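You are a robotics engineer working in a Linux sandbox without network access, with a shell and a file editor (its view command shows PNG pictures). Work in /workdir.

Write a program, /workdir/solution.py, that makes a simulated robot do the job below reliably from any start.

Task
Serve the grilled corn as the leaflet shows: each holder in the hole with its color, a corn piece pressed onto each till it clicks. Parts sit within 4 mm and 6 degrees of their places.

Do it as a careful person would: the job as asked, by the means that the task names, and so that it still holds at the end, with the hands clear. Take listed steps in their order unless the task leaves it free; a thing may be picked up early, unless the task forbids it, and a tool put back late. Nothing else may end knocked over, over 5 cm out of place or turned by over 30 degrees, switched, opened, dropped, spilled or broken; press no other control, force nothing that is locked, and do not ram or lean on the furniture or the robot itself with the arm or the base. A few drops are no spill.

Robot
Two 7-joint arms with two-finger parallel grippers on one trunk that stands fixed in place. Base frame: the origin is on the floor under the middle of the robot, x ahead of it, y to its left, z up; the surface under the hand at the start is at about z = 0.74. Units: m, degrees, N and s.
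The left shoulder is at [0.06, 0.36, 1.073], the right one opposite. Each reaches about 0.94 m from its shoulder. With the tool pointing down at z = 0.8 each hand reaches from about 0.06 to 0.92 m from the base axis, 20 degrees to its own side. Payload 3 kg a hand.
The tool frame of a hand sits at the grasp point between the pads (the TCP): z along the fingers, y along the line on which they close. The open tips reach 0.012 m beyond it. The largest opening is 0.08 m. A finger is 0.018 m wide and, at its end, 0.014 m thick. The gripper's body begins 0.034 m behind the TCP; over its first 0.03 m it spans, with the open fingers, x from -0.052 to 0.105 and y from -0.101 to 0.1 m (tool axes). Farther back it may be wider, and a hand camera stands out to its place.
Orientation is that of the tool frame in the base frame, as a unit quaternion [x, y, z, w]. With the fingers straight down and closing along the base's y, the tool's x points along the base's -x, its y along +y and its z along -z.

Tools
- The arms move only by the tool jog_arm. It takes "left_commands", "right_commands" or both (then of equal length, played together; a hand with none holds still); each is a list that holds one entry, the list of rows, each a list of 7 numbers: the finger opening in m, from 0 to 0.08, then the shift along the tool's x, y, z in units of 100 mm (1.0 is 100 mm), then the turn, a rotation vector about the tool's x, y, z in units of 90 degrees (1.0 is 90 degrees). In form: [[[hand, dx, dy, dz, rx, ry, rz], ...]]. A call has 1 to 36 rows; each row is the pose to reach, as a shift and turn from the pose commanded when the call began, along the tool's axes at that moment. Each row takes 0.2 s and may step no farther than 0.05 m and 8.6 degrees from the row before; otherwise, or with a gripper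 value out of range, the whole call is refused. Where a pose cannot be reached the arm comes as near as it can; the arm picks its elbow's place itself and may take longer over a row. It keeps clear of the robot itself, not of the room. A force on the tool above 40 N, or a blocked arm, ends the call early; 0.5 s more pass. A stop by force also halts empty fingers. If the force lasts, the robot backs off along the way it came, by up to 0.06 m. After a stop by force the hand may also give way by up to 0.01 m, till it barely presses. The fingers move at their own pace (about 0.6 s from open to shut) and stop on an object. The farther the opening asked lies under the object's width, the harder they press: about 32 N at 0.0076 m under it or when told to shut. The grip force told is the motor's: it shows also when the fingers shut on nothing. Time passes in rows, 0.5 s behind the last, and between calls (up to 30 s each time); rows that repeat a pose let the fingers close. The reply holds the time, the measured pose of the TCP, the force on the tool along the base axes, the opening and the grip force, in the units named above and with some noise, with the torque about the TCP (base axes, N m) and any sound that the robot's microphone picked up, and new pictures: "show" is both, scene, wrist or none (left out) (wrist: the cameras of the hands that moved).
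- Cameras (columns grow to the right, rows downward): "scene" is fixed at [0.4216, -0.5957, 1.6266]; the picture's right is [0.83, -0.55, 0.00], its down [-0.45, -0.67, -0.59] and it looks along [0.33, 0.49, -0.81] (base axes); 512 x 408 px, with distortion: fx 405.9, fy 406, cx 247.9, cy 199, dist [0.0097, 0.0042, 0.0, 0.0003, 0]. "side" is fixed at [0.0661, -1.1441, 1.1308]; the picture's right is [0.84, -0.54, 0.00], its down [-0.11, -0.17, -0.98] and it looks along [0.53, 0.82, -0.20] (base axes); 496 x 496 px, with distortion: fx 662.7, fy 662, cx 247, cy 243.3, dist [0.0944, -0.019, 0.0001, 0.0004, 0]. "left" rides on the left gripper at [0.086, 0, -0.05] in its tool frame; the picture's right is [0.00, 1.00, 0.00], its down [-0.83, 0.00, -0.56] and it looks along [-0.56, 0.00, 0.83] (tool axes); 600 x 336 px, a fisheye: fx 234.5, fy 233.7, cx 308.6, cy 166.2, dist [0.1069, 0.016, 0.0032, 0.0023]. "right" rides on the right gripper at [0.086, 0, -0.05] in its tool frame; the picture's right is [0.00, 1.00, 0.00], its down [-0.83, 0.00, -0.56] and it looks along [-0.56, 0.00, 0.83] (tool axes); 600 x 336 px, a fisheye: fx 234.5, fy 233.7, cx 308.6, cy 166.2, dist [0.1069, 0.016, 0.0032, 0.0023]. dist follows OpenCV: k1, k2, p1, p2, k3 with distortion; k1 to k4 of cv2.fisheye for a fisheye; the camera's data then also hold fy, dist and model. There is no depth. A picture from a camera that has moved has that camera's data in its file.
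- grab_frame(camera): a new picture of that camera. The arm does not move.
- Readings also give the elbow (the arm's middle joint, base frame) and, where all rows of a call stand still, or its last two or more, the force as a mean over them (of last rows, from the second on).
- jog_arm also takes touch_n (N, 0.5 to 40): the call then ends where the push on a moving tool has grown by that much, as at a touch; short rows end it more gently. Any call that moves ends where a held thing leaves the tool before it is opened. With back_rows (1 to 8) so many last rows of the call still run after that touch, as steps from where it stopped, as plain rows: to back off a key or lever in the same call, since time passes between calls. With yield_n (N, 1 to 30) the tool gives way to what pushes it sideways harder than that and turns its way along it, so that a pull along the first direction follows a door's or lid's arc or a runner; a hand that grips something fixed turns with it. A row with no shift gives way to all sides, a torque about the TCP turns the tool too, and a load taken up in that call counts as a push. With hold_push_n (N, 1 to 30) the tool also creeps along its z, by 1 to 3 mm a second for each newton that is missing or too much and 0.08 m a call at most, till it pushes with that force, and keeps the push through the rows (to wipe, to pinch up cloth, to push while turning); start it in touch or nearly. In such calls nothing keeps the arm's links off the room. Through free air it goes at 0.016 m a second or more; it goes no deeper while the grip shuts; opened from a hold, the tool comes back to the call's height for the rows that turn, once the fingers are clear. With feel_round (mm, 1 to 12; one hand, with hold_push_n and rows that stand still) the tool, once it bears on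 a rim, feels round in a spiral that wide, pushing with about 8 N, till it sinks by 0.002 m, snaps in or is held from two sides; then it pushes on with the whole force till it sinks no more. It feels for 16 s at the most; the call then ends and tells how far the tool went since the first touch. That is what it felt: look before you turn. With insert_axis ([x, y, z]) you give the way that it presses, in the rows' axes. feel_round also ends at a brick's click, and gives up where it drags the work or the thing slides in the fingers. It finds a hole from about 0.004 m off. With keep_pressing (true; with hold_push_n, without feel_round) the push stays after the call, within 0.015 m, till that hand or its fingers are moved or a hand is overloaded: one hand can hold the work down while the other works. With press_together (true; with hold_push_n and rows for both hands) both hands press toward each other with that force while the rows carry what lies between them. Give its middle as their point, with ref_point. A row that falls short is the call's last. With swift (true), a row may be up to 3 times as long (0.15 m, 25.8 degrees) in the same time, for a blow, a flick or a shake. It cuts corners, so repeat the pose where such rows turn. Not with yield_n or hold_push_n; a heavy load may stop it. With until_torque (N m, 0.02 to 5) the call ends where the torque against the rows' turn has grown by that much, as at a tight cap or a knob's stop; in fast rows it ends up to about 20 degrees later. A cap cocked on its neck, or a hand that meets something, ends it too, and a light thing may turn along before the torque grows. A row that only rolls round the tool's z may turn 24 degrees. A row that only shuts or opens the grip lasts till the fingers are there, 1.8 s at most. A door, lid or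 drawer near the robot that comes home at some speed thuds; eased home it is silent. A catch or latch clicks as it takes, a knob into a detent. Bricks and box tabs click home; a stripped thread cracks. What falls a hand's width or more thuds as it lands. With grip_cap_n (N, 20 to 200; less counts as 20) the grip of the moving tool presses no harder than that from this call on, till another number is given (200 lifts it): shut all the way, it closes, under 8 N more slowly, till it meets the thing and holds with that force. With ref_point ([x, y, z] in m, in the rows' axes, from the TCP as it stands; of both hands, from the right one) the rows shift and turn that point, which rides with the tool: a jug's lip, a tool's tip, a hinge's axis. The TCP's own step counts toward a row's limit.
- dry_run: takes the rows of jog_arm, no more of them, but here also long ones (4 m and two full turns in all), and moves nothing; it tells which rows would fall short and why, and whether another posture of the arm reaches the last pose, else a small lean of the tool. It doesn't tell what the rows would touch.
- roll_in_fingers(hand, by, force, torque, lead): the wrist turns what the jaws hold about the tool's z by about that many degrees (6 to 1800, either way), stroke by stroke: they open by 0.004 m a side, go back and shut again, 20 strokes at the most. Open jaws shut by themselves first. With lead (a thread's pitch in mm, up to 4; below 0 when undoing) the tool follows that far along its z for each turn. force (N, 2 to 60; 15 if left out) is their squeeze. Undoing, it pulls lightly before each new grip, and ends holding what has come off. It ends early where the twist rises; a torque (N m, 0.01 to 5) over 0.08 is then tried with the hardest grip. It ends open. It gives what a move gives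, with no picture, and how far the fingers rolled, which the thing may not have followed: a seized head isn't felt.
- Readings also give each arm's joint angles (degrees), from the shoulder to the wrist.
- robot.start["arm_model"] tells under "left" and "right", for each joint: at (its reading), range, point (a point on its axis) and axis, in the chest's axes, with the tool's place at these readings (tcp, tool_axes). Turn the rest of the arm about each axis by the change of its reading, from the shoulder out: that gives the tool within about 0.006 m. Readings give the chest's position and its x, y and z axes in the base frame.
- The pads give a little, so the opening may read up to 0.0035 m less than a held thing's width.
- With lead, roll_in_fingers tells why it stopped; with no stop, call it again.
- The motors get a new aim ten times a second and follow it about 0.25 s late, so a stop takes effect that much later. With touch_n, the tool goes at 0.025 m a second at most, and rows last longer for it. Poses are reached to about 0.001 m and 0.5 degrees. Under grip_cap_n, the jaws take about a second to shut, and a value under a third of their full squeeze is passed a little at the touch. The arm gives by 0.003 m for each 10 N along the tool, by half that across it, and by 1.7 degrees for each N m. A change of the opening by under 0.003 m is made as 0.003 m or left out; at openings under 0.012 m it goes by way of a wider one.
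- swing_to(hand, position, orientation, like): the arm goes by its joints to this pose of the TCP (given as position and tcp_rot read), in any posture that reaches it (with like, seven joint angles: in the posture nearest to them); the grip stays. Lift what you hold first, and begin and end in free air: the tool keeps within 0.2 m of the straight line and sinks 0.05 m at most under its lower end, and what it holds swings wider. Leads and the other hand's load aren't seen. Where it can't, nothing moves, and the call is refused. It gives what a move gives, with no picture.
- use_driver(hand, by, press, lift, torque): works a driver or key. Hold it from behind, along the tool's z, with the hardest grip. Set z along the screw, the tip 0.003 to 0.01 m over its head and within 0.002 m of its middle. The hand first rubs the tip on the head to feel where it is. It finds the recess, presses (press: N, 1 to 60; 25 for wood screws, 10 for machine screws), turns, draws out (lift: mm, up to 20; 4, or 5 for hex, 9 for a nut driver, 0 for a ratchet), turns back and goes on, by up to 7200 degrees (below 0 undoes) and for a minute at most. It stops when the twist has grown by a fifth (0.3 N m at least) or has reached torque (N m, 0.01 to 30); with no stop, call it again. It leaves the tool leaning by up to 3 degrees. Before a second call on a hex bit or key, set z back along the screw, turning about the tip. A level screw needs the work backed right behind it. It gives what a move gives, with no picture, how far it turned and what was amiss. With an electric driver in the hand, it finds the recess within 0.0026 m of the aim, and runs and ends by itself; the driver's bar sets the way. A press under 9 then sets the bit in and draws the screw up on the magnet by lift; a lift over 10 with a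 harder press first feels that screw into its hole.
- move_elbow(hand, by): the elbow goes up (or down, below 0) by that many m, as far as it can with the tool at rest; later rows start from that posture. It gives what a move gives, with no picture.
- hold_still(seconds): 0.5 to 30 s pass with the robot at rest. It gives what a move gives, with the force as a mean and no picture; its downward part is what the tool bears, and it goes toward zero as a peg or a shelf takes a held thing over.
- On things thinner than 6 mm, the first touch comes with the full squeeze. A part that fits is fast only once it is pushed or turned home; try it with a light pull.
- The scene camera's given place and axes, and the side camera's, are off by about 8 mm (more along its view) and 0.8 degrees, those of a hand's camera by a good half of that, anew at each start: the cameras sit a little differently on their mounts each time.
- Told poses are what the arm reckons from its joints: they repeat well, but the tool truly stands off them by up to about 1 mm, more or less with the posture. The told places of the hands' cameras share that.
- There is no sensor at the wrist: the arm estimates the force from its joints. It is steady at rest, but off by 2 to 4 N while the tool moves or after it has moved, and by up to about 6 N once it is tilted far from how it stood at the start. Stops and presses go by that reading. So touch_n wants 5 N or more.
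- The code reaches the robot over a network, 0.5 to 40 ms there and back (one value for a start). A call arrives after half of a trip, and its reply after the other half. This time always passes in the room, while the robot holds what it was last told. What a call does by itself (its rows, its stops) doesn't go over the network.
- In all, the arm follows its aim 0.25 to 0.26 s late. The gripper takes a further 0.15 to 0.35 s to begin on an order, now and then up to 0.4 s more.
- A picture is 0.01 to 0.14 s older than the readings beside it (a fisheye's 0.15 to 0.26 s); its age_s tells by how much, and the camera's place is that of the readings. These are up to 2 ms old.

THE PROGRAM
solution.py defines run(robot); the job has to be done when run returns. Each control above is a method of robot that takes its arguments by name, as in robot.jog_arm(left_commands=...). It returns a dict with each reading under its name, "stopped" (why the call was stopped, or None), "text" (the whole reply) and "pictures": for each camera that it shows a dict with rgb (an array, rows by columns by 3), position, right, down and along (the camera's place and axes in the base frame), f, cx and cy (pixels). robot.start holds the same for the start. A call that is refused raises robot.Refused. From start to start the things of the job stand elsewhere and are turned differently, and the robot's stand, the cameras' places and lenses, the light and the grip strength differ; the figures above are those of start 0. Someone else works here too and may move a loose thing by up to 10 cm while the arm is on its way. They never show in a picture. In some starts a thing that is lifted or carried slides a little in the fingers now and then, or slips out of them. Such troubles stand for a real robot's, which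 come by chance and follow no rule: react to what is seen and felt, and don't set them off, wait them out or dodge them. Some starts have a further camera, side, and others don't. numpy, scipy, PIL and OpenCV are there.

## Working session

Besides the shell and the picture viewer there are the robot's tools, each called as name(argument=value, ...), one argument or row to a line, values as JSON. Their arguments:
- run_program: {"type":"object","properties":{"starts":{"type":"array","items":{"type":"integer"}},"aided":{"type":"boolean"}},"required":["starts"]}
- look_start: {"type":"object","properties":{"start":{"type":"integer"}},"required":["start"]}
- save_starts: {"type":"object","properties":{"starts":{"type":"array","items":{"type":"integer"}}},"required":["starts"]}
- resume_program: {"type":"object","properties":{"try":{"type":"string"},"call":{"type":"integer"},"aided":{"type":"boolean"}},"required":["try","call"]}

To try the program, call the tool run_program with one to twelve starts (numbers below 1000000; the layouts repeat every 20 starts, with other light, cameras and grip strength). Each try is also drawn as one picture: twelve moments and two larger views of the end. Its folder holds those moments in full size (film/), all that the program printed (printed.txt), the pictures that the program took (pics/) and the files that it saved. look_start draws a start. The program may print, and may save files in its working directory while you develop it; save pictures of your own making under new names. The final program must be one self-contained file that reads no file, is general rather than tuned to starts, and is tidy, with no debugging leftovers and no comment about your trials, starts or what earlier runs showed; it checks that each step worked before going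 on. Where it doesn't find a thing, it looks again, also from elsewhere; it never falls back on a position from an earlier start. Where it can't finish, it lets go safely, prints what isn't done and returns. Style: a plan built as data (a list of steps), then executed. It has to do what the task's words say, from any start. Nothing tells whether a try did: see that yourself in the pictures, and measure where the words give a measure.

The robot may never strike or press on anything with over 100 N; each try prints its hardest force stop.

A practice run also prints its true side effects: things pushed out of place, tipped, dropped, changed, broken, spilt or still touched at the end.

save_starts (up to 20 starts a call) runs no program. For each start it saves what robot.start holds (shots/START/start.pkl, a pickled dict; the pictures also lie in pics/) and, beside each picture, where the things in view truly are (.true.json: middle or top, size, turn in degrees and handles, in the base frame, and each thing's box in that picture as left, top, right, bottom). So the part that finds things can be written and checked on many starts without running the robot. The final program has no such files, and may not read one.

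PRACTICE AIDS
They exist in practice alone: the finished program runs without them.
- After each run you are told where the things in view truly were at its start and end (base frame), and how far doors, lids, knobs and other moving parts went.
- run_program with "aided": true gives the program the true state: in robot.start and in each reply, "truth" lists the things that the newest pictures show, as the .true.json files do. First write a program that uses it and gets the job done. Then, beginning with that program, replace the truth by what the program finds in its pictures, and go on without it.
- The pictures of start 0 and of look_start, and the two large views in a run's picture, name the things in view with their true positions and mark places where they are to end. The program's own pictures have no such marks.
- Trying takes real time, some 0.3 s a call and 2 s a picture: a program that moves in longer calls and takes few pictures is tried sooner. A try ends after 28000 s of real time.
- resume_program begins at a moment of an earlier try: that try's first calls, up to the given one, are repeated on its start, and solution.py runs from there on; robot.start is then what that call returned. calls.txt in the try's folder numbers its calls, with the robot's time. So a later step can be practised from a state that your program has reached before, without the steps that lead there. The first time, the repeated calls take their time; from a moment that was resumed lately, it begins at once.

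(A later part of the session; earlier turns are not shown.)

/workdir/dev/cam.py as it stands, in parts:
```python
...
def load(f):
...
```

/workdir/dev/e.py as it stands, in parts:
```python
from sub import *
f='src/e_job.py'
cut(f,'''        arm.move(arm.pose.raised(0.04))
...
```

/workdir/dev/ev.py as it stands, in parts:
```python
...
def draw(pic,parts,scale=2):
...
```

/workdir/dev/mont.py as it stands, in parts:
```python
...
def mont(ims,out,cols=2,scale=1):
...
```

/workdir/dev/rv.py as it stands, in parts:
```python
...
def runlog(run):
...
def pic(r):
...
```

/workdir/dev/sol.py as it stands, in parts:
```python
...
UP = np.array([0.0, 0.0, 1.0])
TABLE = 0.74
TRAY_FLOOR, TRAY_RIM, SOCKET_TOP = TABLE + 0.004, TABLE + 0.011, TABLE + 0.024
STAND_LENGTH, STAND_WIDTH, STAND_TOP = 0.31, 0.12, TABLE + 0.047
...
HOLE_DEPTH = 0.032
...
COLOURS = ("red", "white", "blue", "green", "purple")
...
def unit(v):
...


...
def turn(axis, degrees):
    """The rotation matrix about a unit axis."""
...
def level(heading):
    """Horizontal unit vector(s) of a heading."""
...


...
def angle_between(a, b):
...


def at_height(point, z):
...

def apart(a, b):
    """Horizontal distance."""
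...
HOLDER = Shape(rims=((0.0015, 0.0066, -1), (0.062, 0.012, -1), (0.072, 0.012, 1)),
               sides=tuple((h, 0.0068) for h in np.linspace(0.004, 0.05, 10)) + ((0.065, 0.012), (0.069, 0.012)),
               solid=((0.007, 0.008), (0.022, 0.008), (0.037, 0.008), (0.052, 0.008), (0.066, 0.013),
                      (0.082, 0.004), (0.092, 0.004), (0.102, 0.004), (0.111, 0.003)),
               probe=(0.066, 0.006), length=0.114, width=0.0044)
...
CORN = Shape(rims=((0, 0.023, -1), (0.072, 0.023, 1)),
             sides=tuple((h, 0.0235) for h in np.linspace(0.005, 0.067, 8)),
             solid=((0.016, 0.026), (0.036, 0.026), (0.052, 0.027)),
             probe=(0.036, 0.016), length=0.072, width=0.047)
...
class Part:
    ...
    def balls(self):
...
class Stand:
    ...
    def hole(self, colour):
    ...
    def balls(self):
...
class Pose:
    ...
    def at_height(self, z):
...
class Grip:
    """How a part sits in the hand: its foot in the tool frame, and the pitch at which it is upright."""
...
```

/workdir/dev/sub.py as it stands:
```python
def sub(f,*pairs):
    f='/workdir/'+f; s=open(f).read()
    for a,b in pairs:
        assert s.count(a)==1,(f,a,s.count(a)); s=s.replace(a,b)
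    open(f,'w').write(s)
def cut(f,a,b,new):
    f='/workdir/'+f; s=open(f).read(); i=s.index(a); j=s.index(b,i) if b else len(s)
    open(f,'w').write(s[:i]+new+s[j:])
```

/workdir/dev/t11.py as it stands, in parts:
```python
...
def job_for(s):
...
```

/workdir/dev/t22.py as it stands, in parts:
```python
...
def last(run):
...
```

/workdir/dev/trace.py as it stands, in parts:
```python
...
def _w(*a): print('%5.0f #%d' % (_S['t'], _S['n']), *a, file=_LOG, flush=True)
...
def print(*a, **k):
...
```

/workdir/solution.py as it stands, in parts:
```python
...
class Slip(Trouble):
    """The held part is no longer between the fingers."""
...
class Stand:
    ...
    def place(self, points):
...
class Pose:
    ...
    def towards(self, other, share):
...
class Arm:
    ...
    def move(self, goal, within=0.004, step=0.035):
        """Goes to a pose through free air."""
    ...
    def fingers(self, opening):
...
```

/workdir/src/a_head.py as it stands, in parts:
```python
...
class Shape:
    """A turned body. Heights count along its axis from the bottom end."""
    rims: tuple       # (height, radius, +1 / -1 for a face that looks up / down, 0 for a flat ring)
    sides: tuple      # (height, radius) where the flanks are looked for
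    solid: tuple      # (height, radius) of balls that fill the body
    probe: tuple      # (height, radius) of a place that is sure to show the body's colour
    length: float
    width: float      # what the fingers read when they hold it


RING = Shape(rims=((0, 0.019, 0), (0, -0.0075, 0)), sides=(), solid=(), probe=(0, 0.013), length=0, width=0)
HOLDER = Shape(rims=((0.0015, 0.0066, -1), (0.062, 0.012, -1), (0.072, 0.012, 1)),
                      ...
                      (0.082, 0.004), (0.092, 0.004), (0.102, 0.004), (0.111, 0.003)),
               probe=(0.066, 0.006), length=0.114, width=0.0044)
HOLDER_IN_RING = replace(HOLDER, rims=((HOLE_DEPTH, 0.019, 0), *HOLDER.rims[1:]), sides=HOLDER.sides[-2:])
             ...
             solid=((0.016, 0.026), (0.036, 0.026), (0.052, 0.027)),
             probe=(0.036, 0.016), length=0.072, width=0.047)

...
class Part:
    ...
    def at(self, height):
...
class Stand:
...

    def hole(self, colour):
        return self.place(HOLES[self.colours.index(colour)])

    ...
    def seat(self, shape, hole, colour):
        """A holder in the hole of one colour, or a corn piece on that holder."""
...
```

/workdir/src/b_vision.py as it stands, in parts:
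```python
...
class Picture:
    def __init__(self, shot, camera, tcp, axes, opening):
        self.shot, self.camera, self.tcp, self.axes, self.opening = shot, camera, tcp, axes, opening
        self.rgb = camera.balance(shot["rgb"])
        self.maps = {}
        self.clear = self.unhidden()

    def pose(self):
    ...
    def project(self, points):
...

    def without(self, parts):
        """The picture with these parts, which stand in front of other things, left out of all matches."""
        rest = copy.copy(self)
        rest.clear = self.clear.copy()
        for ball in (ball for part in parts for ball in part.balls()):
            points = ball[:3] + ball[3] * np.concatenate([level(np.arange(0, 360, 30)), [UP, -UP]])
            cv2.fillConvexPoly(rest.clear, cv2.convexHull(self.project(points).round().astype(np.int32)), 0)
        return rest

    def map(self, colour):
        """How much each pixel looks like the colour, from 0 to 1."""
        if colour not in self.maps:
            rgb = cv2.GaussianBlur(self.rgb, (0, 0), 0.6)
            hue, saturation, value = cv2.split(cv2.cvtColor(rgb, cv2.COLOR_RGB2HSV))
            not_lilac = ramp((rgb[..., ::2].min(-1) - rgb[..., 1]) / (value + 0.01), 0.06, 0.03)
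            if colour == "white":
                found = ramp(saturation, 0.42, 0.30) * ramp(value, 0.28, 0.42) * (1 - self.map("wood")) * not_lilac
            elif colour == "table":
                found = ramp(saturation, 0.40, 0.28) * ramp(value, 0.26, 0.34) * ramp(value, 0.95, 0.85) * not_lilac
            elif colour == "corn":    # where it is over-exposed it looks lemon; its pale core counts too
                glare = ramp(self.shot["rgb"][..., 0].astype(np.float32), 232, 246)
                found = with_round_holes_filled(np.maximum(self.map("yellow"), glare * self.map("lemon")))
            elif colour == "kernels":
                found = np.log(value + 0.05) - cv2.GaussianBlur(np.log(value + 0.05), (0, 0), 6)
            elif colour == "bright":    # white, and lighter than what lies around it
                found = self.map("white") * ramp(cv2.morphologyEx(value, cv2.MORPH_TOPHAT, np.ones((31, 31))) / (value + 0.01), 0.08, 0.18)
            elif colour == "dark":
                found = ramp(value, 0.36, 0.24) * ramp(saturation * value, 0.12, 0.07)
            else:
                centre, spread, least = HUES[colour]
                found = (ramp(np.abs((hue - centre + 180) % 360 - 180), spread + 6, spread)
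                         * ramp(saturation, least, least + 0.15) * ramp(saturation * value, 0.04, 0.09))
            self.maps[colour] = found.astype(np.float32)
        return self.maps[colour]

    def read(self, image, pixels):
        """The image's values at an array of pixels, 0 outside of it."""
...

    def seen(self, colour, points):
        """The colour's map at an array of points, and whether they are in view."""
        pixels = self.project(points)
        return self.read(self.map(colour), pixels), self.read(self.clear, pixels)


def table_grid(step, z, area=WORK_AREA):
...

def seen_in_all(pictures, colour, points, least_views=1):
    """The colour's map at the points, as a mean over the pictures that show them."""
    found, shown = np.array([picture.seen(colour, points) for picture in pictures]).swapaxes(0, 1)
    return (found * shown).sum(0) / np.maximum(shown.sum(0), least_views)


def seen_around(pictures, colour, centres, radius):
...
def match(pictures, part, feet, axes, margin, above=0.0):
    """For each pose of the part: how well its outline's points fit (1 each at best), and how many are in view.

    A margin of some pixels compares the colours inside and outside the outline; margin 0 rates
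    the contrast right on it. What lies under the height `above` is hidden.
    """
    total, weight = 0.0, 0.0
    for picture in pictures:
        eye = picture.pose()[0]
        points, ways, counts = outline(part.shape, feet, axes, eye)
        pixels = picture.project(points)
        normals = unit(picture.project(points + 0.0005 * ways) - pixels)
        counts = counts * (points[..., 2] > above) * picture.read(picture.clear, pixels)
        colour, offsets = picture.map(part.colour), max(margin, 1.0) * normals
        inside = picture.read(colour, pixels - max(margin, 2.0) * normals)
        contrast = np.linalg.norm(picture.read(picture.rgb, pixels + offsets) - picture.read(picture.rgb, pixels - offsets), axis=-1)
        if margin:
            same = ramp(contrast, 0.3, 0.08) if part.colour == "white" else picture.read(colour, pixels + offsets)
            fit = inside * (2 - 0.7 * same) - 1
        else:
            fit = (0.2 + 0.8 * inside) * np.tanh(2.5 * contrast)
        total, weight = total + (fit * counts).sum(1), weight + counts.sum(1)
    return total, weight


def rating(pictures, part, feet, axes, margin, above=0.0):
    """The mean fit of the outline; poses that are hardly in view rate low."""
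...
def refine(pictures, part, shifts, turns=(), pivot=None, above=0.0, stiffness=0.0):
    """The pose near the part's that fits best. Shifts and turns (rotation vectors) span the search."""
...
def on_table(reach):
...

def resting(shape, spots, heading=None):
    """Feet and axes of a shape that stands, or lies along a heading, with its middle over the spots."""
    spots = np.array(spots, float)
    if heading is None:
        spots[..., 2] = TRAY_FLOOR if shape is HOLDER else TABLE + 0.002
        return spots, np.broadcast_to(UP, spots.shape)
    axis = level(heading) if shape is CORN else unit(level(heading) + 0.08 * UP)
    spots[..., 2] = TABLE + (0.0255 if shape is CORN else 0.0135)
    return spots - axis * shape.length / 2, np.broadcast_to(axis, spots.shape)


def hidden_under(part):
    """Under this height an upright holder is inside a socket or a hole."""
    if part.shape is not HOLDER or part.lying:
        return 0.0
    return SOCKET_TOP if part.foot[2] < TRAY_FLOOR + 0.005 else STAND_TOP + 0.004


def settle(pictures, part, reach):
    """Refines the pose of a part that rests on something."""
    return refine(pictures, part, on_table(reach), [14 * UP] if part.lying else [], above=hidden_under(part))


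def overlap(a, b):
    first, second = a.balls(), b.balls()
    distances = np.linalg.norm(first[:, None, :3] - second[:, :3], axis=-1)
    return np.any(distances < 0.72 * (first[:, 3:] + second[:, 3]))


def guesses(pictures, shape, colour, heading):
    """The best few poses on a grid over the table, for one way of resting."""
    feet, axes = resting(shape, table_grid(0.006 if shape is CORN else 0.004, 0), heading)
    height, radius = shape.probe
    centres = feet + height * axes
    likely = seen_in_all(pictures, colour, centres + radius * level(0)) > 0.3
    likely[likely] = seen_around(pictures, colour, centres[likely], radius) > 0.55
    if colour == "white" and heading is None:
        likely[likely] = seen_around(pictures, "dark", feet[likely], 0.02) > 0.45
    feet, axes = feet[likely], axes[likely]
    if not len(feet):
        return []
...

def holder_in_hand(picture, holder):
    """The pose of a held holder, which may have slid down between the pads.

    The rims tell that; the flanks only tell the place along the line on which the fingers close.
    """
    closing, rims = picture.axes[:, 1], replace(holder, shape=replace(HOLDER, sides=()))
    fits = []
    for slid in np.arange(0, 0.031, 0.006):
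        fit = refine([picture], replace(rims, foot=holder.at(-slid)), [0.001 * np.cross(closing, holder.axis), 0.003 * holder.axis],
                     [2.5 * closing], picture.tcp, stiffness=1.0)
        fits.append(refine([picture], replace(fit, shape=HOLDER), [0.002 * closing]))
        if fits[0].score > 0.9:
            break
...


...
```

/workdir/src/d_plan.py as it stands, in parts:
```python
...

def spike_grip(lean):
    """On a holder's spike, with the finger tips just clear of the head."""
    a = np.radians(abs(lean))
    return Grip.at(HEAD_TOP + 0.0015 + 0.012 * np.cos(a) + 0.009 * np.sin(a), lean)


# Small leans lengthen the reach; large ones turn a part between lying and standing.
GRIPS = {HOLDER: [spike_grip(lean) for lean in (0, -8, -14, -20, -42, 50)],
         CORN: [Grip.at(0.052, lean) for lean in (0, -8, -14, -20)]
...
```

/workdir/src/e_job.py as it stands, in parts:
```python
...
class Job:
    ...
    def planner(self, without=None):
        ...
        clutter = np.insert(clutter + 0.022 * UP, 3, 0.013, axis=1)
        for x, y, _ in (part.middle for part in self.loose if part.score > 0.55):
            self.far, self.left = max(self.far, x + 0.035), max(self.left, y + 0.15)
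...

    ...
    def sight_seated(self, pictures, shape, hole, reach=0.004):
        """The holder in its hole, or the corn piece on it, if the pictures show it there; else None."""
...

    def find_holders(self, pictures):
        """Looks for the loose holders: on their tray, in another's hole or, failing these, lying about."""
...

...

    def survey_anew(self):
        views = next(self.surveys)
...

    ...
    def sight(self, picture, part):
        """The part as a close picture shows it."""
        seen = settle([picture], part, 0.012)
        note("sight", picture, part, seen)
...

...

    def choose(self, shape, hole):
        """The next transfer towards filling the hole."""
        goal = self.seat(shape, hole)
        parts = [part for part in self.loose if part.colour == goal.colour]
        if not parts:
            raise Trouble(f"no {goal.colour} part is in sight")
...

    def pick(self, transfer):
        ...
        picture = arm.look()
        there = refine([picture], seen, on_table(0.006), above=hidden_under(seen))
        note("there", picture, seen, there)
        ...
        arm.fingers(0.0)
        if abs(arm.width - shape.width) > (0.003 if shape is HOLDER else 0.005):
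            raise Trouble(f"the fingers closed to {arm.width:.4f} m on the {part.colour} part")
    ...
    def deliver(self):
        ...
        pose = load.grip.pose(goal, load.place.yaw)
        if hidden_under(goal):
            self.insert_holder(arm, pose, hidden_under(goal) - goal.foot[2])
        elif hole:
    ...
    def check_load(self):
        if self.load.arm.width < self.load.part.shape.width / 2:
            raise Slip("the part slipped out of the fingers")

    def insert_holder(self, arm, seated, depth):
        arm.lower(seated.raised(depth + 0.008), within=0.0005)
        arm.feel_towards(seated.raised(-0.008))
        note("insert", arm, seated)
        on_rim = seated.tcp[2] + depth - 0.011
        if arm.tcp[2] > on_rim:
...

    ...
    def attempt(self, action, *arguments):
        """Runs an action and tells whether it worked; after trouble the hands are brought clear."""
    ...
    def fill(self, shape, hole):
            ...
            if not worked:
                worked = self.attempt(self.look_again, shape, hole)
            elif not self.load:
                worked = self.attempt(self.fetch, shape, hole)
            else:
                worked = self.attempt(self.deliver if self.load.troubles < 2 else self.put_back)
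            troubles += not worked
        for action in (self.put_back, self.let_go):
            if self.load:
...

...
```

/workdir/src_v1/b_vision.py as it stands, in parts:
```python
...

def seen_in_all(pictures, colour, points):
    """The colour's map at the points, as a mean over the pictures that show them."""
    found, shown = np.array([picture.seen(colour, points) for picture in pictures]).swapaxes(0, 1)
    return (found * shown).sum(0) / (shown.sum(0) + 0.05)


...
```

```bash
kill -- -$(cat /tmp/bash_jobs.1000/56078fe7efdc/pid) 2>/dev/null; cd /workdir; python3 - <<'EOF'
import sys; sys.path.insert(0,'dev')
from sub import *
sub('src/b_vision.py',
('''    return (found * shown).sum(0) / np.maximum(shown.sum(0), least_views)''','''    return (found * shown).sum(0) / (shown.sum(0) + 0.05)'''),
('def seen_in_all(pictures, colour, points, least_views=1):','def seen_in_all(pictures, colour, points):'))
cut('src/b_vision.py','def resting(','def holder_in_hand','''def resting(shape, spots, heading=None):
    """Feet and axes of a shape that stands, or lies along a heading, with its probe over spots of a floor."""
    if heading is None:
        return spots, np.broadcast_to(UP, spots.shape)
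    axis, height = (level(heading), 0.0235) if shape is CORN else (unit(level(heading) + 0.08 * UP), 0.012)
    return spots + height * UP - shape.probe[0] * axis, np.broadcast_to(axis, spots.shape)


def hidden_under(part):
    """Under this height an upright holder is inside a socket or a hole."""
    if part.shape is HOLDER and not part.lying:
        for bottom, top in ((TRAY_FLOOR, SOCKET_TOP), (STAND_TOP - HOLE_DEPTH, STAND_TOP + 0.004)):
            if abs(part.foot[2] - bottom) < 0.003:
                return top
    return 0.0


def settle(pictures, part, reach):
    """Refines the pose of a part that rests on something."""
    return refine(pictures, part, on_table(reach), [14 * UP] if part.lying else [], above=hidden_under(part))


def settle_propped(pictures, part):
    """Refines the pose of a lying part that may be propped on something."""
    for reach in (0.012, 0.004):
        ways = [reach * UP, reach * part.axis]
        part = settle(pictures, refine(pictures, part, ways, [1800 * reach * unit(np.cross(part.axis, UP))]), reach / 2)
    return part


def overlap(a, b):
    first, second = a.balls(), b.balls()
    distances = np.linalg.norm(first[:, None, :3] - second[:, :3], axis=-1)
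    return np.any(distances < 0.72 * (first[:, 3:] + second[:, 3]))


def distinct(parts, most):
    """The best parts that match well enough and do not overlap."""
    found = []
    for part in sorted(parts, key=lambda p: -p.score):
        if part.score > 0.55 and not any(overlap(part, other) for other in found):
            found.append(part)
    return found[:most]


def guesses(pictures, shape, colour, floor, headings):
    """The best poses over the spots of a floor: standing (the heading None) or lying along the headings."""
    height, radius = shape.probe
    feet, axes = resting(shape, floor, headings[0])
    centres, key = feet + height * axes, "bright" if colour == "white" else colour
    likely = seen_in_all(pictures, key, centres + radius * level(0)) > 0.3
    likely[likely] = seen_around(pictures, key, centres[likely], radius) > 0.45
    for heading in headings:
        feet, axes = resting(shape, floor[likely], heading)
        feet = feet[seen_in_all(pictures, colour, feet + 0.03 * axes) > 0.4]
        if len(feet):
            model = Part(shape, colour, feet[0], axes[0])
            scores = rating(pictures, model, feet, axes[:len(feet)], 3.0 if shape is CORN else 2.0, hidden_under(model))
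            yield from (replace(model, foot=feet[i], score=scores[i]) for i in np.argsort(-scores)[:400] if scores[i] > 0.2)


def find_parts(pictures, shape, colour, floor, most, lying=True):
    """Parts of one colour that rest on a floor. A lying corn piece may be end for end."""
    left = list(guesses(pictures, shape, colour, floor, [None]))
    if lying:
        left += guesses(pictures, shape, colour, floor, range(0, 180 if shape is CORN else 360, 15))
    left.sort(key=lambda guess: -guess.score)
    tried = []
    while left and len(tried) < 2 * most + 2:
        guess = left[0]
        tried.append(settle(pictures, guess, 0.008))
        left = [g for g in left if g.lying != guess.lying or apart(g.middle, guess.middle) > 0.028]
    return tried


''')
EOF
cd dev; cat > t23.py <<'EOF'
from t22 import *
def stand_of(L):
    t=[t for r in L.values() for t in r['truth'] if 'stand' in t['name']][-1]; return Stand(at_height(t['centre'],STAND_TOP),t['yaw'])
for run in sys.argv[1:]:
    L,K,T=last(run); P=[pic(L[k]) for k in K[:12]]; st=stand_of(L)
    for shape,col in [(HOLDER,c) for c in COLOURS]+[(CORN,'corn')]:
        TT=[t for t in T if (col+' corn' if shape is HOLDER else 'piece') in t['name']]
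        if shape is HOLDER and abs(TT[0]['centre'][2]-.812)<.002: continue
        g=table_grid(.004 if shape is HOLDER else .006,TABLE+.002*(shape is CORN)).reshape(-1,3)
        on=np.all(np.abs((g-st.centre)@turn(UP,st.yaw))[:,:2]<[STAND_LENGTH/2,STAND_WIDTH/2],1)
        t0=time.time()
        if shape is HOLDER and abs(TT[0]['centre'][2]-.801)<.002:
            g[:,2]=TRAY_FLOOR; g=g[seen_around(P,'dark',g,.02)>.45]
            F=find_parts(P,shape,col,g,1,False)
        else:
            g[on,2]=STAND_TOP
            F=find_parts(P,shape,col,g,len(TT))
        t1=time.time(); o=''
        for f in sorted(F,key=lambda f:-f.score):
            if f.score<.3: continue
            G=[f]+([settle_propped(P,f)] if f.lying and f.score<.8 else [])
            for f in G:
                t=min(TT,key=lambda t:math.dist(t['centre'],f.middle)); d=math.dist(t['centre'],f.middle)
                o+=(' ' if f is G[0] else '>')+('[%.2f %s t%s/%.0f z%.0f]'%(f.score,((f.middle-t['centre'])*1000).round().astype(int),t.get('tilt'),angle_between(f.axis,UP),t['centre'][2]*1000) if d<.012 else '(%.2f d%.0f)'%(f.score,d*1000))
        print(run[9:],col,'%.0f+%.0fs'%(t1-t0,time.time()-t1),o,flush=True)
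EOF
(python3 t23.py 018_start1 018_start4 018_start7 > /tmp/o1 2>&1 &  python3 t23.py 018_start12 018_start15 018_start18 > /tmp/o2 2>&1; wait); cat /tmp/o1 /tmp/o2
```

```text
1 red 5+0s  [0.89 [ 1 -1  0] t0/0 z801]
1 white 89+30s  (0.68 d213)>(0.69 d208) (0.67 d199)>(0.70 d191) (0.66 d192)>(0.68 d188) (0.66 d233)>(0.69 d208)
1 blue 4+0s  [0.92 [ 1 -1  0] t0/0 z801]
1 green 4+0s  [0.86 [ 0 -1  0] t0/0 z801]
1 corn 23+15s  [0.95 [ 0  0 -3] t90/90 z768] [0.86 [ 1 -1 -2] t0/0 z780] [0.86 [ 1  0 -2] t0/0 z780] [0.59 [0 0 2] t0/0 z776] [0.49 [-1  0  2] t90/90 z763]>[0.50 [-1  0  3] t90/90 z763] (0.42 d20)>(0.48 d36) (0.37 d375)>(0.39 d386)
4 red 3+0s  [0.82 [0 0 0] t0/0 z801]
4 white 80+20s  [0.76 [ 0 -2 -1] t85/85 z752]>[0.81 [ 0 -2  0] t85/90 z752] (0.73 d37)>(0.76 d37) (0.69 d105)>(0.70 d104) (0.67 d126)>(0.67 d125)
4 blue 2+0s  [0.80 [ 0 -1  0] t0/0 z844]
4 green 3+0s  [0.86 [0 1 0] t0/0 z801]
4 purple 6+7s  [0.93 [ 0  0 -1] t85/85 z752] (0.47 d38)>(0.52 d39)
4 corn 17+21s  [0.98 [ 0 -2 -2] t0/0 z780] [0.88 [ 1 -1 -2] t0/0 z780] [0.80 [-2  2  1] t90/90 z764]>[0.82 [-1  0  0] t90/90 z764] [0.78 [ 0 -1 -2] t0/0 z780] [0.68 [ 2 -3 -7] t97/90 z772]>[0.73 [ 0 -1  0] t97/84 z772] (0.51 d21)>(0.57 d35) (0.48 d23)>(0.47 d25) (0.40 d26)>(0.50 d19)
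7 red 3+0s  [0.73 [-1  0  0] t0/0 z801]
7 white 79+21s  [0.81 [-1  1 -1] t85/85 z752] (0.75 d38)>(0.77 d37) (0.74 d15)>[0.83 [-1  1  1] t85/84 z752] (0.67 d195)>(0.70 d191)
7 blue 5+6s  [0.92 [-2  1 -1] t85/85 z752] (0.49 d38)>(0.52 d36)
7 green 3+0s  [0.84 [-2  0  0] t0/0 z801]
7 corn 19+26s  [0.92 [ 1  0 -2] t0/0 z780] [0.90 [ 0 -1 -2] t0/0 z780] [0.88 [ 1  0 -3] t90/90 z768] [0.87 [ 0  0 -2] t0/0 z780] (0.51 d20)>(0.50 d28) [0.46 [ 1  1 -4] t99/90 z769]>[0.57 [-1  0  0] t99/98 z769] (0.40 d32)>(0.43 d41) (0.38 d42)>(0.42 d35) (0.33 d20)>(0.32 d21) (0.30 d13)
12 red 5+0s  [0.78 [ 0 -1  0] t0/0 z801]
12 white 102+30s  (0.69 d97)>(0.70 d95) (0.68 d190)>(0.70 d181) (0.68 d285)>(0.70 d285) (0.64 d121)>(0.64 d120)
12 blue 4+0s  [0.90 [ 0 -1  0] t0/0 z801]
12 green 4+0s  [0.80 [ 1 -2  0] t0/0 z801]
12 purple 3+0s  [0.89 [ 0 -1  0] t0/0 z801]
12 corn 13+5s  [0.98 [0 1 1] t90/90 z764] [0.97 [ 0 -1  0] t0/0 z823] [0.96 [ 0 -1 -2] t0/0 z780] [0.95 [ 1 -1  0] t0/0 z823] [0.81 [ 0 -1  1] t90/90 z764] (0.50 d21)>(0.53 d37) (0.43 d21)
15 red 3+0s  [0.72 [-1  0  0] t0/0 z801]
15 white 4+0s  [0.85 [0 0 0] t0/0 z801]
15 blue 3+0s  [0.92 [0 0 0] t0/0 z801]
15 green 3+0s  [0.79 [0 1 0] t0/0 z801]
15 purple 3+0s  [0.87 [0 1 0] t0/0 z801]
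15 corn 12+9s  [0.97 [ 0 -1  0] t0/0 z823] [0.94 [ 1 -1 -3] t90/90 z768] [0.93 [ 1  0 -2] t0/0 z780] [0.78 [0 0 2] t0/0 z776] [0.67 [0 0 1] t90/90 z764]>[0.66 [ 0  0 -1] t90/91 z764] (0.51 d22)>(0.55 d27) [0.34 [ 0  5 10] t90/0 z768]
18 red 2+0s  [0.79 [0 2 0] t0/0 z801]
18 white 2+0s  [0.85 [0 2 0] t0/0 z801]
18 blue 2+0s  [0.91 [-1  1  0] t0/0 z801]
18 green 1+0s  [0.44 [0 1 0] t0/0 z797]
18 purple 4+9s  [0.73 [ 3  4 -8] t78/85 z759]>[0.93 [ 0  1 -1] t78/77 z759] (0.38 d38)>(0.37 d38)
18 corn 9+9s  [0.99 [0 0 0] t0/0 z823] [0.96 [ 1 -1 -3] t90/90 z768] [0.91 [ 2 -1 -2] t0/0 z780] [0.90 [0 1 0] t0/0 z823] [0.85 [1 1 0] t0/0 z823] (0.37 d22)>(0.40 d33) (0.34 d29)>(0.36 d25) (0.31 d26)>(0.40 d31)
```

```bash
cd /workdir/dev; cat > t24.py <<'EOF'
from t22 import *
ims=[]
for run,col,key in (('018_start18','green','green'),('018_start1','white','white'),('018_start1','white','bright'),('018_start12','white','bright')):
    L,K,T=last(run); t=[t for t in T if col in t['name']][0]
    c=np.array(t['centre']); V=[]
    for k in K[:12]:
        P=pic(L[k]); u=P.project(c).round().astype(int)
        if P.seen('white',c[None])[1][0]>.9 and 40<u[0]<560 and 40<u[1]<296: V.append((np.linalg.norm(P.pose()[0]-c),k,P,u))
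    V.sort(key=lambda v:v[0])
    for d,k,P,u in V[:8:2]:
        s=np.s_[(u[1]-40)*3:(u[1]+40)*3,(u[0]-35)*3:(u[0]+35)*3]
        ims.append(draw(P,[],3)[s]); ims.append(cv2.cvtColor(cv2.resize((P.map(key)*255).astype(np.uint8),None,fx=3,fy=3),cv2.COLOR_GRAY2BGR)[s])
    while len(ims)%8: ims.append(ims[-1]*0)
mont(ims,'../view/a.png',8,1)
EOF
python3 t24.py
```

```text
(no output)
```

View /workdir/view/a.png

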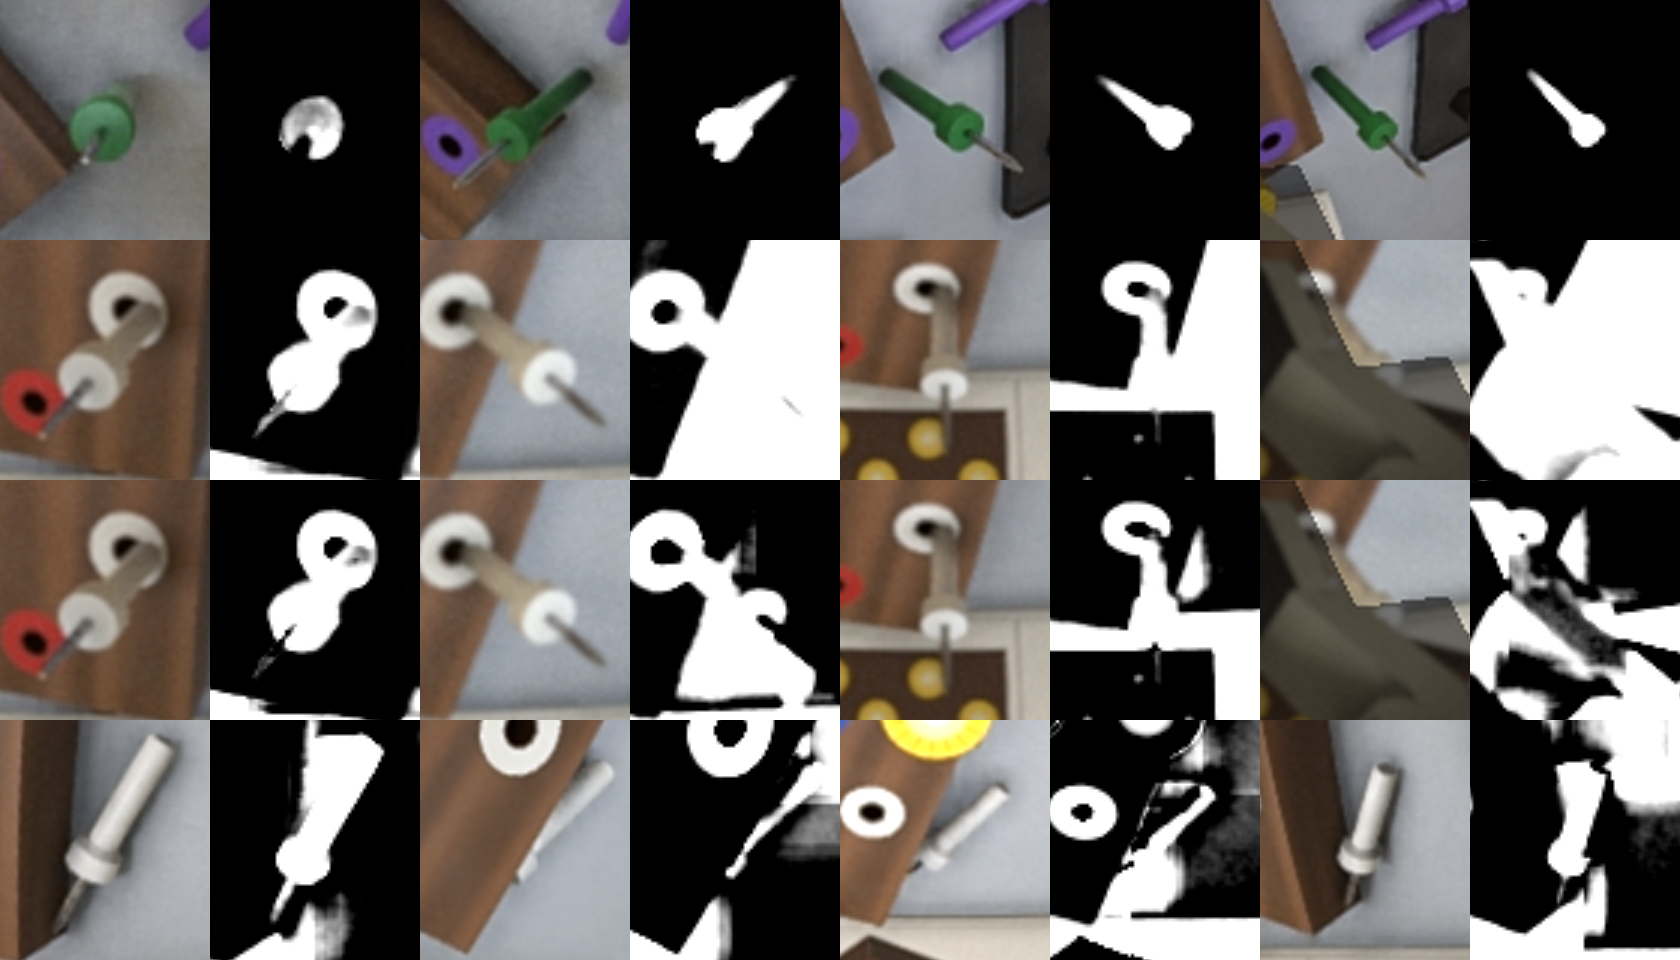

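```bash
cd /workdir; python3 - <<'EOF'
import sys; sys.path.insert(0,'dev')
from sub import *
cut('src/b_vision.py','def hidden_under(','def settle(','''def sunk(part):
    """How deep a holder stands in a socket or a hole."""
    if part.shape is HOLDER and not part.lying:
        for bottom, top in ((TRAY_FLOOR, SOCKET_TOP), (STAND_TOP - HOLE_DEPTH, STAND_TOP)):
            if abs(part.foot[2] - bottom) < 0.003:
                return top - bottom
    return 0.0


def hidden_under(part):
    """Under this height a standing holder is inside something, or takes on the colour of its floor."""
    return part.foot[2] + max(1.1 * sunk(part), 0.02) if part.shape is HOLDER and not part.lying else 0.0


''')
sub('src/b_vision.py',('np.ones((31, 31))','np.ones((21, 21))'),
('''        self.maps = {}
''','''        self.maps, self.stand = {}, None
'''),
('''    def without(self, parts):
        """The picture with these parts, which stand in front of other things, left out of all matches."""
        rest = copy.copy(self)
        rest.clear = self.clear.copy()''','''    def without(self, parts, stand=None):
        """The picture with these parts, and with what lies behind the stand, left out of all matches."""
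        rest = copy.copy(self)
        rest.clear, rest.stand = self.clear.copy(), stand'''),
('''    def seen(self, colour, points):
        """The colour's map at an array of points, and whether they are in view."""
        pixels = self.project(points)
        return self.read(self.map(colour), pixels), self.read(self.clear, pixels)
''','''    def shows(self, points, pixels):
        """Whether points, which fall on these pixels, are in view."""
        shown = self.read(self.clear, pixels)
        if self.stand is not None:
            eye = self.pose()[0]
            at_top = eye + (points - eye) * (STAND_TOP - eye[2]) / np.minimum(points[..., 2:] - eye[2], -0.001)
            shown = shown * ~(self.stand.covers(at_top) & (points[..., 2] < STAND_TOP - 0.005))
        return shown

    def seen(self, colour, points):
        """The colour's map at an array of points, and whether they are in view."""
        pixels = self.project(points)
        return self.read(self.map(colour), pixels), self.shows(points, pixels)
'''),
('picture.read(picture.clear, pixels)\n        colour,','picture.shows(points, pixels)\n        colour,'),
('''            model = Part(shape, colour, feet[0], axes[0])
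            scores = rating(pictures, model, feet, axes[:len(feet)], 3.0 if shape is CORN else 2.0, hidden_under(model))''',
'''            model = Part(shape, colour, feet[0], axes[0])
            scores = rating(pictures, model, feet, axes[:len(feet)], 3.0 if shape is CORN else 2.0, hidden_under(model))'''))
sub('src/a_head.py',('''    def hole(self, colour):''','''    def covers(self, points):
        local = np.abs((points - self.centre) @ turn(UP, self.yaw))
        return (local[..., 0] < STAND_LENGTH / 2) & (local[..., 1] < STAND_WIDTH / 2)

    def hole(self, colour):'''))
EOF
cd dev; python3 - <<'EOF'
from sub import *
sub('dev/t23.py',("st=stand_of(L)\n","st=stand_of(L); P=[p.without([],st) for p in P]\n    far=max([t['centre'][0]+.035 for t in T]+[st.balls()[:,0].max()+.01])\n"),
("""            g[on,2]=STAND_TOP
            F=find_parts(P,shape,col,g,len(TT))""","""            top=g[on].copy(); top[:,2]=STAND_TOP
            F=find_parts(P,shape,col,g[~on&(g[:,0]<far+.02)],len(TT))+find_parts(P,shape,col,top,len(TT))"""),
("g[:,2]=TRAY_FLOOR; g=g[","continue; g=g["),("if f.score<.3: continue","if f.score<.42: continue"))
EOF
(python3 t23.py 018_start1 018_start4 018_start7 > /tmp/o1 2>&1 &  python3 t23.py 018_start12 018_start15 018_start18 > /tmp/o2 2>&1; wait); cat /tmp/o1 /tmp/o2
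```

```text
1 white 22+46s  [0.82 [ 0 -1  0] t0/0 z844] (0.67 d211)>(0.70 d210) (0.66 d192)>(0.68 d188) (0.60 d112)>(0.62 d115) (0.60 d126)>(0.61 d123) (0.59 d108)>(0.63 d116) (0.56 d436)>(0.47 d438) (0.53 d667)>(0.53 d668)
1 corn 17+17s  [0.95 [ 0  0 -3] t90/90 z768] [0.86 [ 1 -1 -2] t0/0 z780] [0.86 [ 1  0 -2] t0/0 z780] [0.83 [0 0 2] t0/0 z776] [0.78 [-1  0  2] t90/90 z763]>[0.78 [-1  0  3] t90/90 z763] (0.47 d21)>[0.78 [-1  0  3] t90/90 z763] (0.45 d28)>(0.45 d37) (0.42 d20)>(0.48 d36)
4 white 28+34s  [0.76 [ 0 -2 -1] t85/85 z752]>[0.81 [ 0 -2  0] t85/90 z752] (0.73 d37)>(0.76 d37) (0.64 d117)>(0.69 d125) (0.63 d159)>(0.65 d158) (0.63 d238)>(0.66 d241) (0.63 d189)>(0.67 d184) (0.62 d589)>(0.63 d588) (0.62 d146)>(0.60 d126)
4 blue 1+0s  [0.88 [ 0 -1  0] t0/0 z844]
4 purple 3+4s  [0.93 [ 0  0 -1] t85/85 z752] (0.47 d38)>(0.52 d39)
4 corn 10+13s  [0.98 [ 0 -2 -2] t0/0 z780] [0.88 [ 1 -1 -2] t0/0 z780] [0.80 [-2  2  1] t90/90 z764]>[0.82 [-1  0  0] t90/90 z764] [0.78 [ 0 -1 -2] t0/0 z780] [0.70 [ 3 -3 -7] t97/90 z772]>[0.73 [ 0 -1 -1] t97/84 z772] (0.51 d21)>(0.57 d35) (0.48 d23)>(0.47 d24)
7 white 20+28s  [0.85 [-1  0 -1] t85/85 z752] (0.77 d39)>(0.81 d37) (0.71 d57)>(0.80 d37) (0.71 d23)>[0.87 [-1  1  1] t85/84 z752] (0.66 d175)>(0.67 d175) (0.63 d228)>(0.63 d210) (0.63 d188)>(0.67 d175) (0.52 d152)>(0.53 d160)
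7 blue 4+5s  [0.92 [-2  1 -1] t85/85 z752] (0.49 d38)>(0.52 d36)
7 corn 13+8s  [0.92 [ 1  0 -2] t0/0 z780] [0.90 [ 0 -1 -2] t0/0 z780] [0.88 [ 1  0 -3] t90/90 z768] [0.87 [ 0  0 -2] t0/0 z780] [0.76 [ 1  1 -4] t99/90 z769]>[0.85 [-1  0  0] t99/98 z769] (0.51 d20)>(0.50 d28)
12 white 38+46s  [0.79 [ 1 -3  0] t85/85 z751]>[0.85 [ 1 -3  3] t85/87 z751] (0.68 d38)>(0.62 d55) (0.57 d115)>(0.56 d115) (0.57 d74)>(0.57 d72) (0.56 d121)>(0.64 d116) (0.51 d101)>(0.58 d103) (0.46 d74)>(0.49 d83)
12 corn 11+4s  [0.98 [0 1 1] t90/90 z764] [0.97 [ 0 -1  0] t0/0 z823] [0.96 [ 0 -1 -2] t0/0 z780] [0.95 [ 1 -1  0] t0/0 z823] [0.89 [ 0 -1  1] t90/90 z764] (0.50 d21)>(0.53 d37) (0.43 d21)
15 corn 11+9s  [0.97 [ 0 -1  0] t0/0 z823] [0.94 [ 1 -1 -3] t90/90 z768] [0.93 [ 1  0 -2] t0/0 z780] [0.92 [0 0 2] t0/0 z776] [0.91 [0 0 1] t90/90 z764] (0.51 d22)>(0.55 d27) (0.44 d19)>[0.92 [0 0 0] t90/91 z764]
18 green 2+0s  [0.87 [0 1 0] t0/0 z797]
18 purple 5+5s  [0.73 [ 3  4 -8] t78/85 z759]>[0.93 [ 0  1 -1] t78/77 z759]
18 corn 9+0s  [0.99 [0 0 0] t0/0 z823] [0.96 [ 1 -1 -3] t90/90 z768] [0.91 [ 2 -1 -2] t0/0 z780] [0.90 [0 1 0] t0/0 z823] [0.85 [1 1 0] t0/0 z823]
```

```bash
cd /workdir; python3 - <<'EOF'
import sys; sys.path.insert(0,'dev')
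from sub import *
cut('src/b_vision.py','def settle_propped(','def overlap(','''def settle_propped(pictures, part):
    """A lying part as it is or, if that fits clearly better, propped on something."""
    propped = part
    for reach in (0.012, 0.004) if part.lying and 0.4 < part.score < 0.8 else ():
        tilting = 1800 * reach * unit(np.cross(propped.axis, UP))
        propped = settle(pictures, refine(pictures, propped, [reach * UP, reach * propped.axis], [tilting]), reach / 2)
    return propped if propped.score > part.score + 0.08 else part


''')
sub('src/b_vision.py',('''        tried.append(settle(pictures, guess, 0.008))''','''        tried.append(settle_propped(pictures, settle(pictures, guess, 0.008)))'''),
('"""Parts of one colour that rest on a floor. A lying corn piece may be end for end."""','"""Candidates for the parts of one colour that rest on a floor. A lying corn piece may be end for end."""'))
sub('src/a_head.py',('''    width: float      # what the fingers read when they hold it''','''    widths: tuple     # what the fingers may read when they hold it'''),
('length=0, width=0)','length=0, widths=())'),('width=0.0044)','widths=(0.0044, 0.0136))'),('width=0.047)','widths=(0.045, 0.049))'))
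sub('src/d_plan.py',('''def spike_grip(lean):''','''def spike_grip(lean, short=0.0):'''),('''0.009 * np.sin(a), lean)''','''0.009 * np.sin(a), lean, short)'''),
('''[spike_grip(lean) for lean in (0, -8, -14, -20, -42, 50)],''','''[spike_grip(lean) for lean in (0, -8, -14, -20)]
         + [spike_grip(lean, 0.002) for lean in (-42, 50)] + [Grip.at(0.04, 90, 0.005)],'''))
cut('src/e_job.py','    def find_holders(','    def survey_anew(','''    def find_anywhere(self, pictures, shape, colour, most, far):
        """Candidates for parts that stand or lie on the table, up to `far` ahead, or on the stand."""
        spots = table_grid(0.006, TABLE + 0.002) if shape is CORN else table_grid(0.004, TABLE)
        on_stand = self.stand.covers(spots)
        spots[on_stand, 2] = STAND_TOP
        floors = spots[~on_stand & (spots[..., 0] < far)], spots[on_stand]
        return [part for floor in floors for part in find_parts(pictures, shape, colour, floor, most)]

    def find_holders(self, pictures):
        """Looks for the loose holders: on their tray, in another's hole or, failing these, anywhere."""
        missing = [colour for colour in COLOURS if colour not in self.done[HOLDER]]
        self.loose = [part for part in self.loose if part.shape is not HOLDER]
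        pictures = [picture.without([], self.stand) for picture in pictures]
        tray = table_grid(0.004, TRAY_FLOOR).reshape(-1, 3)
        tray = tray[seen_around(pictures, "dark", tray, 0.02) > 0.4]
        for colour in missing:
            found = find_parts(pictures, HOLDER, colour, tray, 1, lying=False)
            found += [settle(pictures, self.stand.seat(HOLDER, hole, colour), 0.003) for hole in missing if hole != colour]
            if all(part.score < 0.68 for part in found):
                fallen = self.find_anywhere(pictures, HOLDER, colour, 1, self.planner().far + 0.02)
                found += [part for part in fallen if colour != "white" or part.score > 0.72]    # the table is nearly white too
            self.loose += distinct(found, 1)

    def find_corn(self, pictures):
        """Looks for the loose corn pieces: lying or standing about or, not clicked home, on a holder."""
        perched = [self.seat(CORN, hole) for hole in self.done[HOLDER] - self.done[CORN] if self.sight_seated(pictures, CORN, hole)]
        on_holders = perched + [self.seat(CORN, hole) for hole in self.done[CORN]]
        pictures, most = [picture.without(on_holders, self.stand) for picture in pictures], len(COLOURS) - len(on_holders)
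        found = distinct(self.find_anywhere(pictures, CORN, "corn", most, np.inf), most)
        self.loose = [part for part in self.loose if part.shape is not CORN] + perched + found

''')
sub('src/e_job.py',
('''for part in self.loose if part.score > 0.55):''','''for part in self.loose if part.shape is CORN or sunk(part)):'''),
('''        seen = settle([picture], part, 0.012)''','''        seen = settle([picture.without([], self.stand)], part, 0.012)'''),
('''there = refine([picture], seen,''','''there = refine([picture.without([], self.stand)], seen,'''),
('''        if abs(arm.width - shape.width) > (0.003 if shape is HOLDER else 0.005):''','''        if all(abs(arm.width - width) > 0.003 for width in shape.widths):'''),
('''self.load.part.shape.width / 2''','''self.load.part.shape.widths[0] / 2'''),
('''        if hidden_under(goal):
            self.insert_holder(arm, pose, hidden_under(goal) - goal.foot[2])''','''        if sunk(goal):
            self.insert_holder(arm, pose, sunk(goal))'''),
('depth + 0.008), within','depth + 0.012), within'),('depth - 0.011','depth - 0.008'),
('''            troubles += not worked
''','''            troubles += not worked
'''),
('''                worked = self.attempt(self.look_again, shape, hole)
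''','''                worked = self.attempt(self.look_again, shape, hole)
                if worked and not self.load and not self.parts_for(shape, hole):
                    break
'''),
('''    def choose(self, shape, hole):
        """The next transfer towards filling the hole."""
        goal = self.seat(shape, hole)
        parts = [part for part in self.loose if part.colour == goal.colour]
''','''    def parts_for(self, shape, hole):
        return [part for part in self.loose if part.colour == self.seat(shape, hole).colour]

    def choose(self, shape, hole):
        """The next transfer towards filling the hole."""
        goal, parts = self.seat(shape, hole), self.parts_for(shape, hole)
'''))
EOF
cd dev; cat > t25.py <<'EOF'
from t23b import *
import t11
for run in sys.argv[1:]:
    L=runlog(run); K=sorted(L); st=stand_of(L); job=t11.job_for(0); job.stand=replace(st,colours=COLOURS); job.loose=[]
    tr=open(f'../runs/{run}/trace.txt').read(); n=int(tr.split(' stock')[0].split('#')[-1])
    K=[k for k in K if k<=n]; K=K[:3]+K[8:11]; P=[pic(L[k]) for k in K]
    T=[t for k in K for t in L[k]['truth']]
    t0=time.time(); job.find_holders(P); t1=time.time(); job.find_corn(P)
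    print(run,'%.0f+%.0fs'%(t1-t0,time.time()-t1),' '.join('%s%.2f/%.0f'%(p.colour[0],p.score,1000*min(math.dist(t['centre'],p.middle) for t in T)) for p in job.loose),'' if len(job.loose)==10 else 'MISSING',flush=True)
EOF
cat > t23b.py <<'EOF'
from t22 import *
def stand_of(L):
    t=[t for r in L.values() for t in r['truth'] if 'stand' in t['name']][-1]; return Stand(at_height(t['centre'],STAND_TOP),t['yaw'])
EOF
python3 -c "import ev"; (python3 t25.py $(cd ../runs; ls -d 015_*) > /tmp/o1 2>&1 & sleep 3; python3 t25.py $(cd ../runs; ls -d 016_*) > /tmp/o2 2>&1; wait); cat /tmp/o1 /tmp/o2
```

```text
015_start26 9+10s r0.89/1 w0.81/1 b0.95/1 g0.86/1 p0.88/1 c0.95/3 c0.92/3 c0.91/3 c0.84/3 c0.81/3 
015_start30 9+9s r0.93/2 w0.91/1 b0.93/2 g0.93/2 p0.88/1 c0.92/2 c0.88/2 c0.83/2 c0.83/3 c0.81/2 
015_start32 6+6s r0.89/1 w0.81/1 b0.94/1 g0.85/1 p0.92/1 c0.99/2 c0.98/2 c0.91/3 c0.86/3 c0.84/2 
015_start34 7+12s r0.91/1 w0.87/0 b0.92/1 g0.73/0 p0.79/1 c0.97/2 c0.94/3 c0.91/3 c0.81/2 c0.77/4 
015_start40 8+9s r0.91/1 w0.78/2 b0.90/0 g0.93/1 p0.91/1 c0.98/2 c0.90/3 c0.89/3 c0.80/4 c0.76/4 
015_start41 5+7s r0.91/2 w0.89/1 b0.94/1 g0.93/1 p0.88/1 c0.98/3 c0.93/2 c0.91/2 c0.85/2 c0.82/2 
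015_start42 9+7s r0.92/1 w0.90/1 b0.90/1 g0.91/1 p0.90/1 c0.99/3 c0.94/3 c0.93/3 c0.85/3 c0.82/2 
015_start43 5+8s r0.89/2 w0.88/1 b0.94/1 g0.78/1 p0.89/1 c0.96/2 c0.95/2 c0.93/2 c0.90/2 c0.83/2 
015_start45 6+6s r0.89/2 w0.86/1 b0.90/0 g0.93/3 p0.91/2 c0.97/3 c0.89/2 c0.88/4 c0.78/2 c0.72/4 
015_start49 6+7s r0.70/5 w0.72/2 b0.95/1 g0.89/2 p0.84/2 c0.93/2 c0.84/3 c0.83/2 c0.82/3 c0.76/3 
015_start51 5+7s r0.94/1 w0.83/1 b0.92/1 g0.81/2 p0.90/1 c0.98/2 c0.91/2 c0.85/2 c0.77/3 c0.76/3 
015_start7 5+5s r0.93/2 w0.78/1 b0.93/2 g0.83/1 p0.91/2 c0.96/3 c0.95/3 c0.89/2 c0.88/3 c0.82/2 
016_start34 5+7s r0.90/2 w0.88/1 b0.92/1 g0.71/1 p0.75/2 c0.95/2 c0.94/2 c0.91/3 c0.81/2 c0.78/3 
016_start40 9+12s r0.90/1 w0.82/2 b0.91/0 g0.88/0 p0.89/1 c0.99/2 c0.89/3 c0.85/3 c0.80/4 c0.77/3 
016_start43 10+9s r0.64/1 w0.87/1 b0.94/1 g0.63/1 p0.88/1 c0.94/2 c0.91/2 c0.89/2 c0.88/2 c0.82/2 
016_start44 7+11s r0.70/4 w0.74/2 b0.94/1 g0.76/2 p0.83/1 c0.85/2 c0.84/2 c0.83/2 c0.74/2 c0.73/3 
016_start48 8+11s r0.94/3 w0.81/0 b0.94/1 g0.90/1 p0.90/1 c0.92/3 c0.81/3 c0.78/3 c0.72/4 c0.72/2 
016_start51 7+8s r0.95/1 w0.79/1 b0.91/1 g0.82/2 p0.90/1 c0.97/2 c0.92/2 c0.84/2 c0.78/2 c0.77/2 
016_start53 8+11s r0.89/1 w0.79/1 b0.93/1 g0.91/1 p0.92/1 c0.91/3 c0.90/2 c0.86/2 c0.80/3 c0.75/3 
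016_start55 5+6s r0.93/2 w0.85/1 b0.94/1 g0.80/2 p0.89/1 c0.91/3 c0.88/3 c0.85/3 c0.78/2 c0.78/3 
016_start56 6+6s r0.74/4 w0.75/1 b0.92/1 g0.78/1 p0.84/2 c0.95/2 c0.95/3 c0.90/2 c0.80/3 c0.76/3 
016_start57 5+7s r0.85/2 w0.84/2 b0.92/1 g0.85/2 p0.92/2 c0.97/2 c0.93/3 c0.87/2 c0.80/3 c0.78/3 
016_start58 5+5s r0.86/1 w0.82/1 b0.87/1 g0.69/1 p0.87/1 c0.89/3 c0.80/2 c0.74/2 c0.74/2 c0.68/2 
016_start59 4+5s r0.93/1 w0.86/1 b0.93/1 g0.93/1 p0.89/0 c0.97/2 c0.95/2 c0.93/3 c0.92/2 c0.86/2 
```

```bash
cd /workdir; python3 - <<'EOF'
import sys; sys.path.insert(0,'dev')
from sub import *
sub('src/e_job.py',('''            if all(part.score < 0.68 for part in found):
                fallen = self.find_anywhere(pictures, HOLDER, colour, 1, self.planner().far + 0.02)
                found += [part for part in fallen if colour != "white" or part.score > 0.72]    # the table is nearly white too
''','''            best = max((part.score for part in found), default=0.0)
            if best < 0.68:
                least = max(best + 0.08, 0.72 * (colour == "white"))    # the table is nearly white too
                fallen = self.find_anywhere(pictures, HOLDER, colour, 1, self.planner().far + 0.02)
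                found += [part for part in fallen if part.score > least]
'''))
EOF
cat > dev/drophook.py <<'EOF'

_deliver = Job.deliver; _D = {}
def _dd(self):
    if 'rng' not in _D:
        _D['rng'] = rng = np.random.default_rng(int(self.arms[0].robot.start["left_position"][0] * 1e4) + 1)
        _D['n'] = 0; _D['at'] = {int(rng.integers(0, 3)), int(rng.integers(4, 6)), int(rng.integers(8, 10)), int(rng.integers(11, 13))}
    rng = _D['rng']; _D['n'] += 1
    if _D['n'] - 1 in _D['at']:
        load = self.load; arm = load.arm
        z = 0.955 if load.part.shape is HOLDER else 0.98
        arm.move(arm.pose.at_height(z))
        arm.move(arm.pose.towards(load.place.at_height(z), rng.uniform(0.0, 1.0)))
        _w('   !! DROP', load.part.colour, arm.tcp * 1000)
        arm.fingers(0.06 if load.part.shape is HOLDER else 0.08)
        raise Slip('dropped')
    return _deliver(self)
_dd.__name__ = 'deliver'; Job.deliver = _dd
EOF
sed -i 's/> 750/> 900/' dev/trace.py; cat src/*.py dev/trace.py dev/drophook.py > solution.py; python3 -m py_compile solution.py
```

```text
(no output)
```

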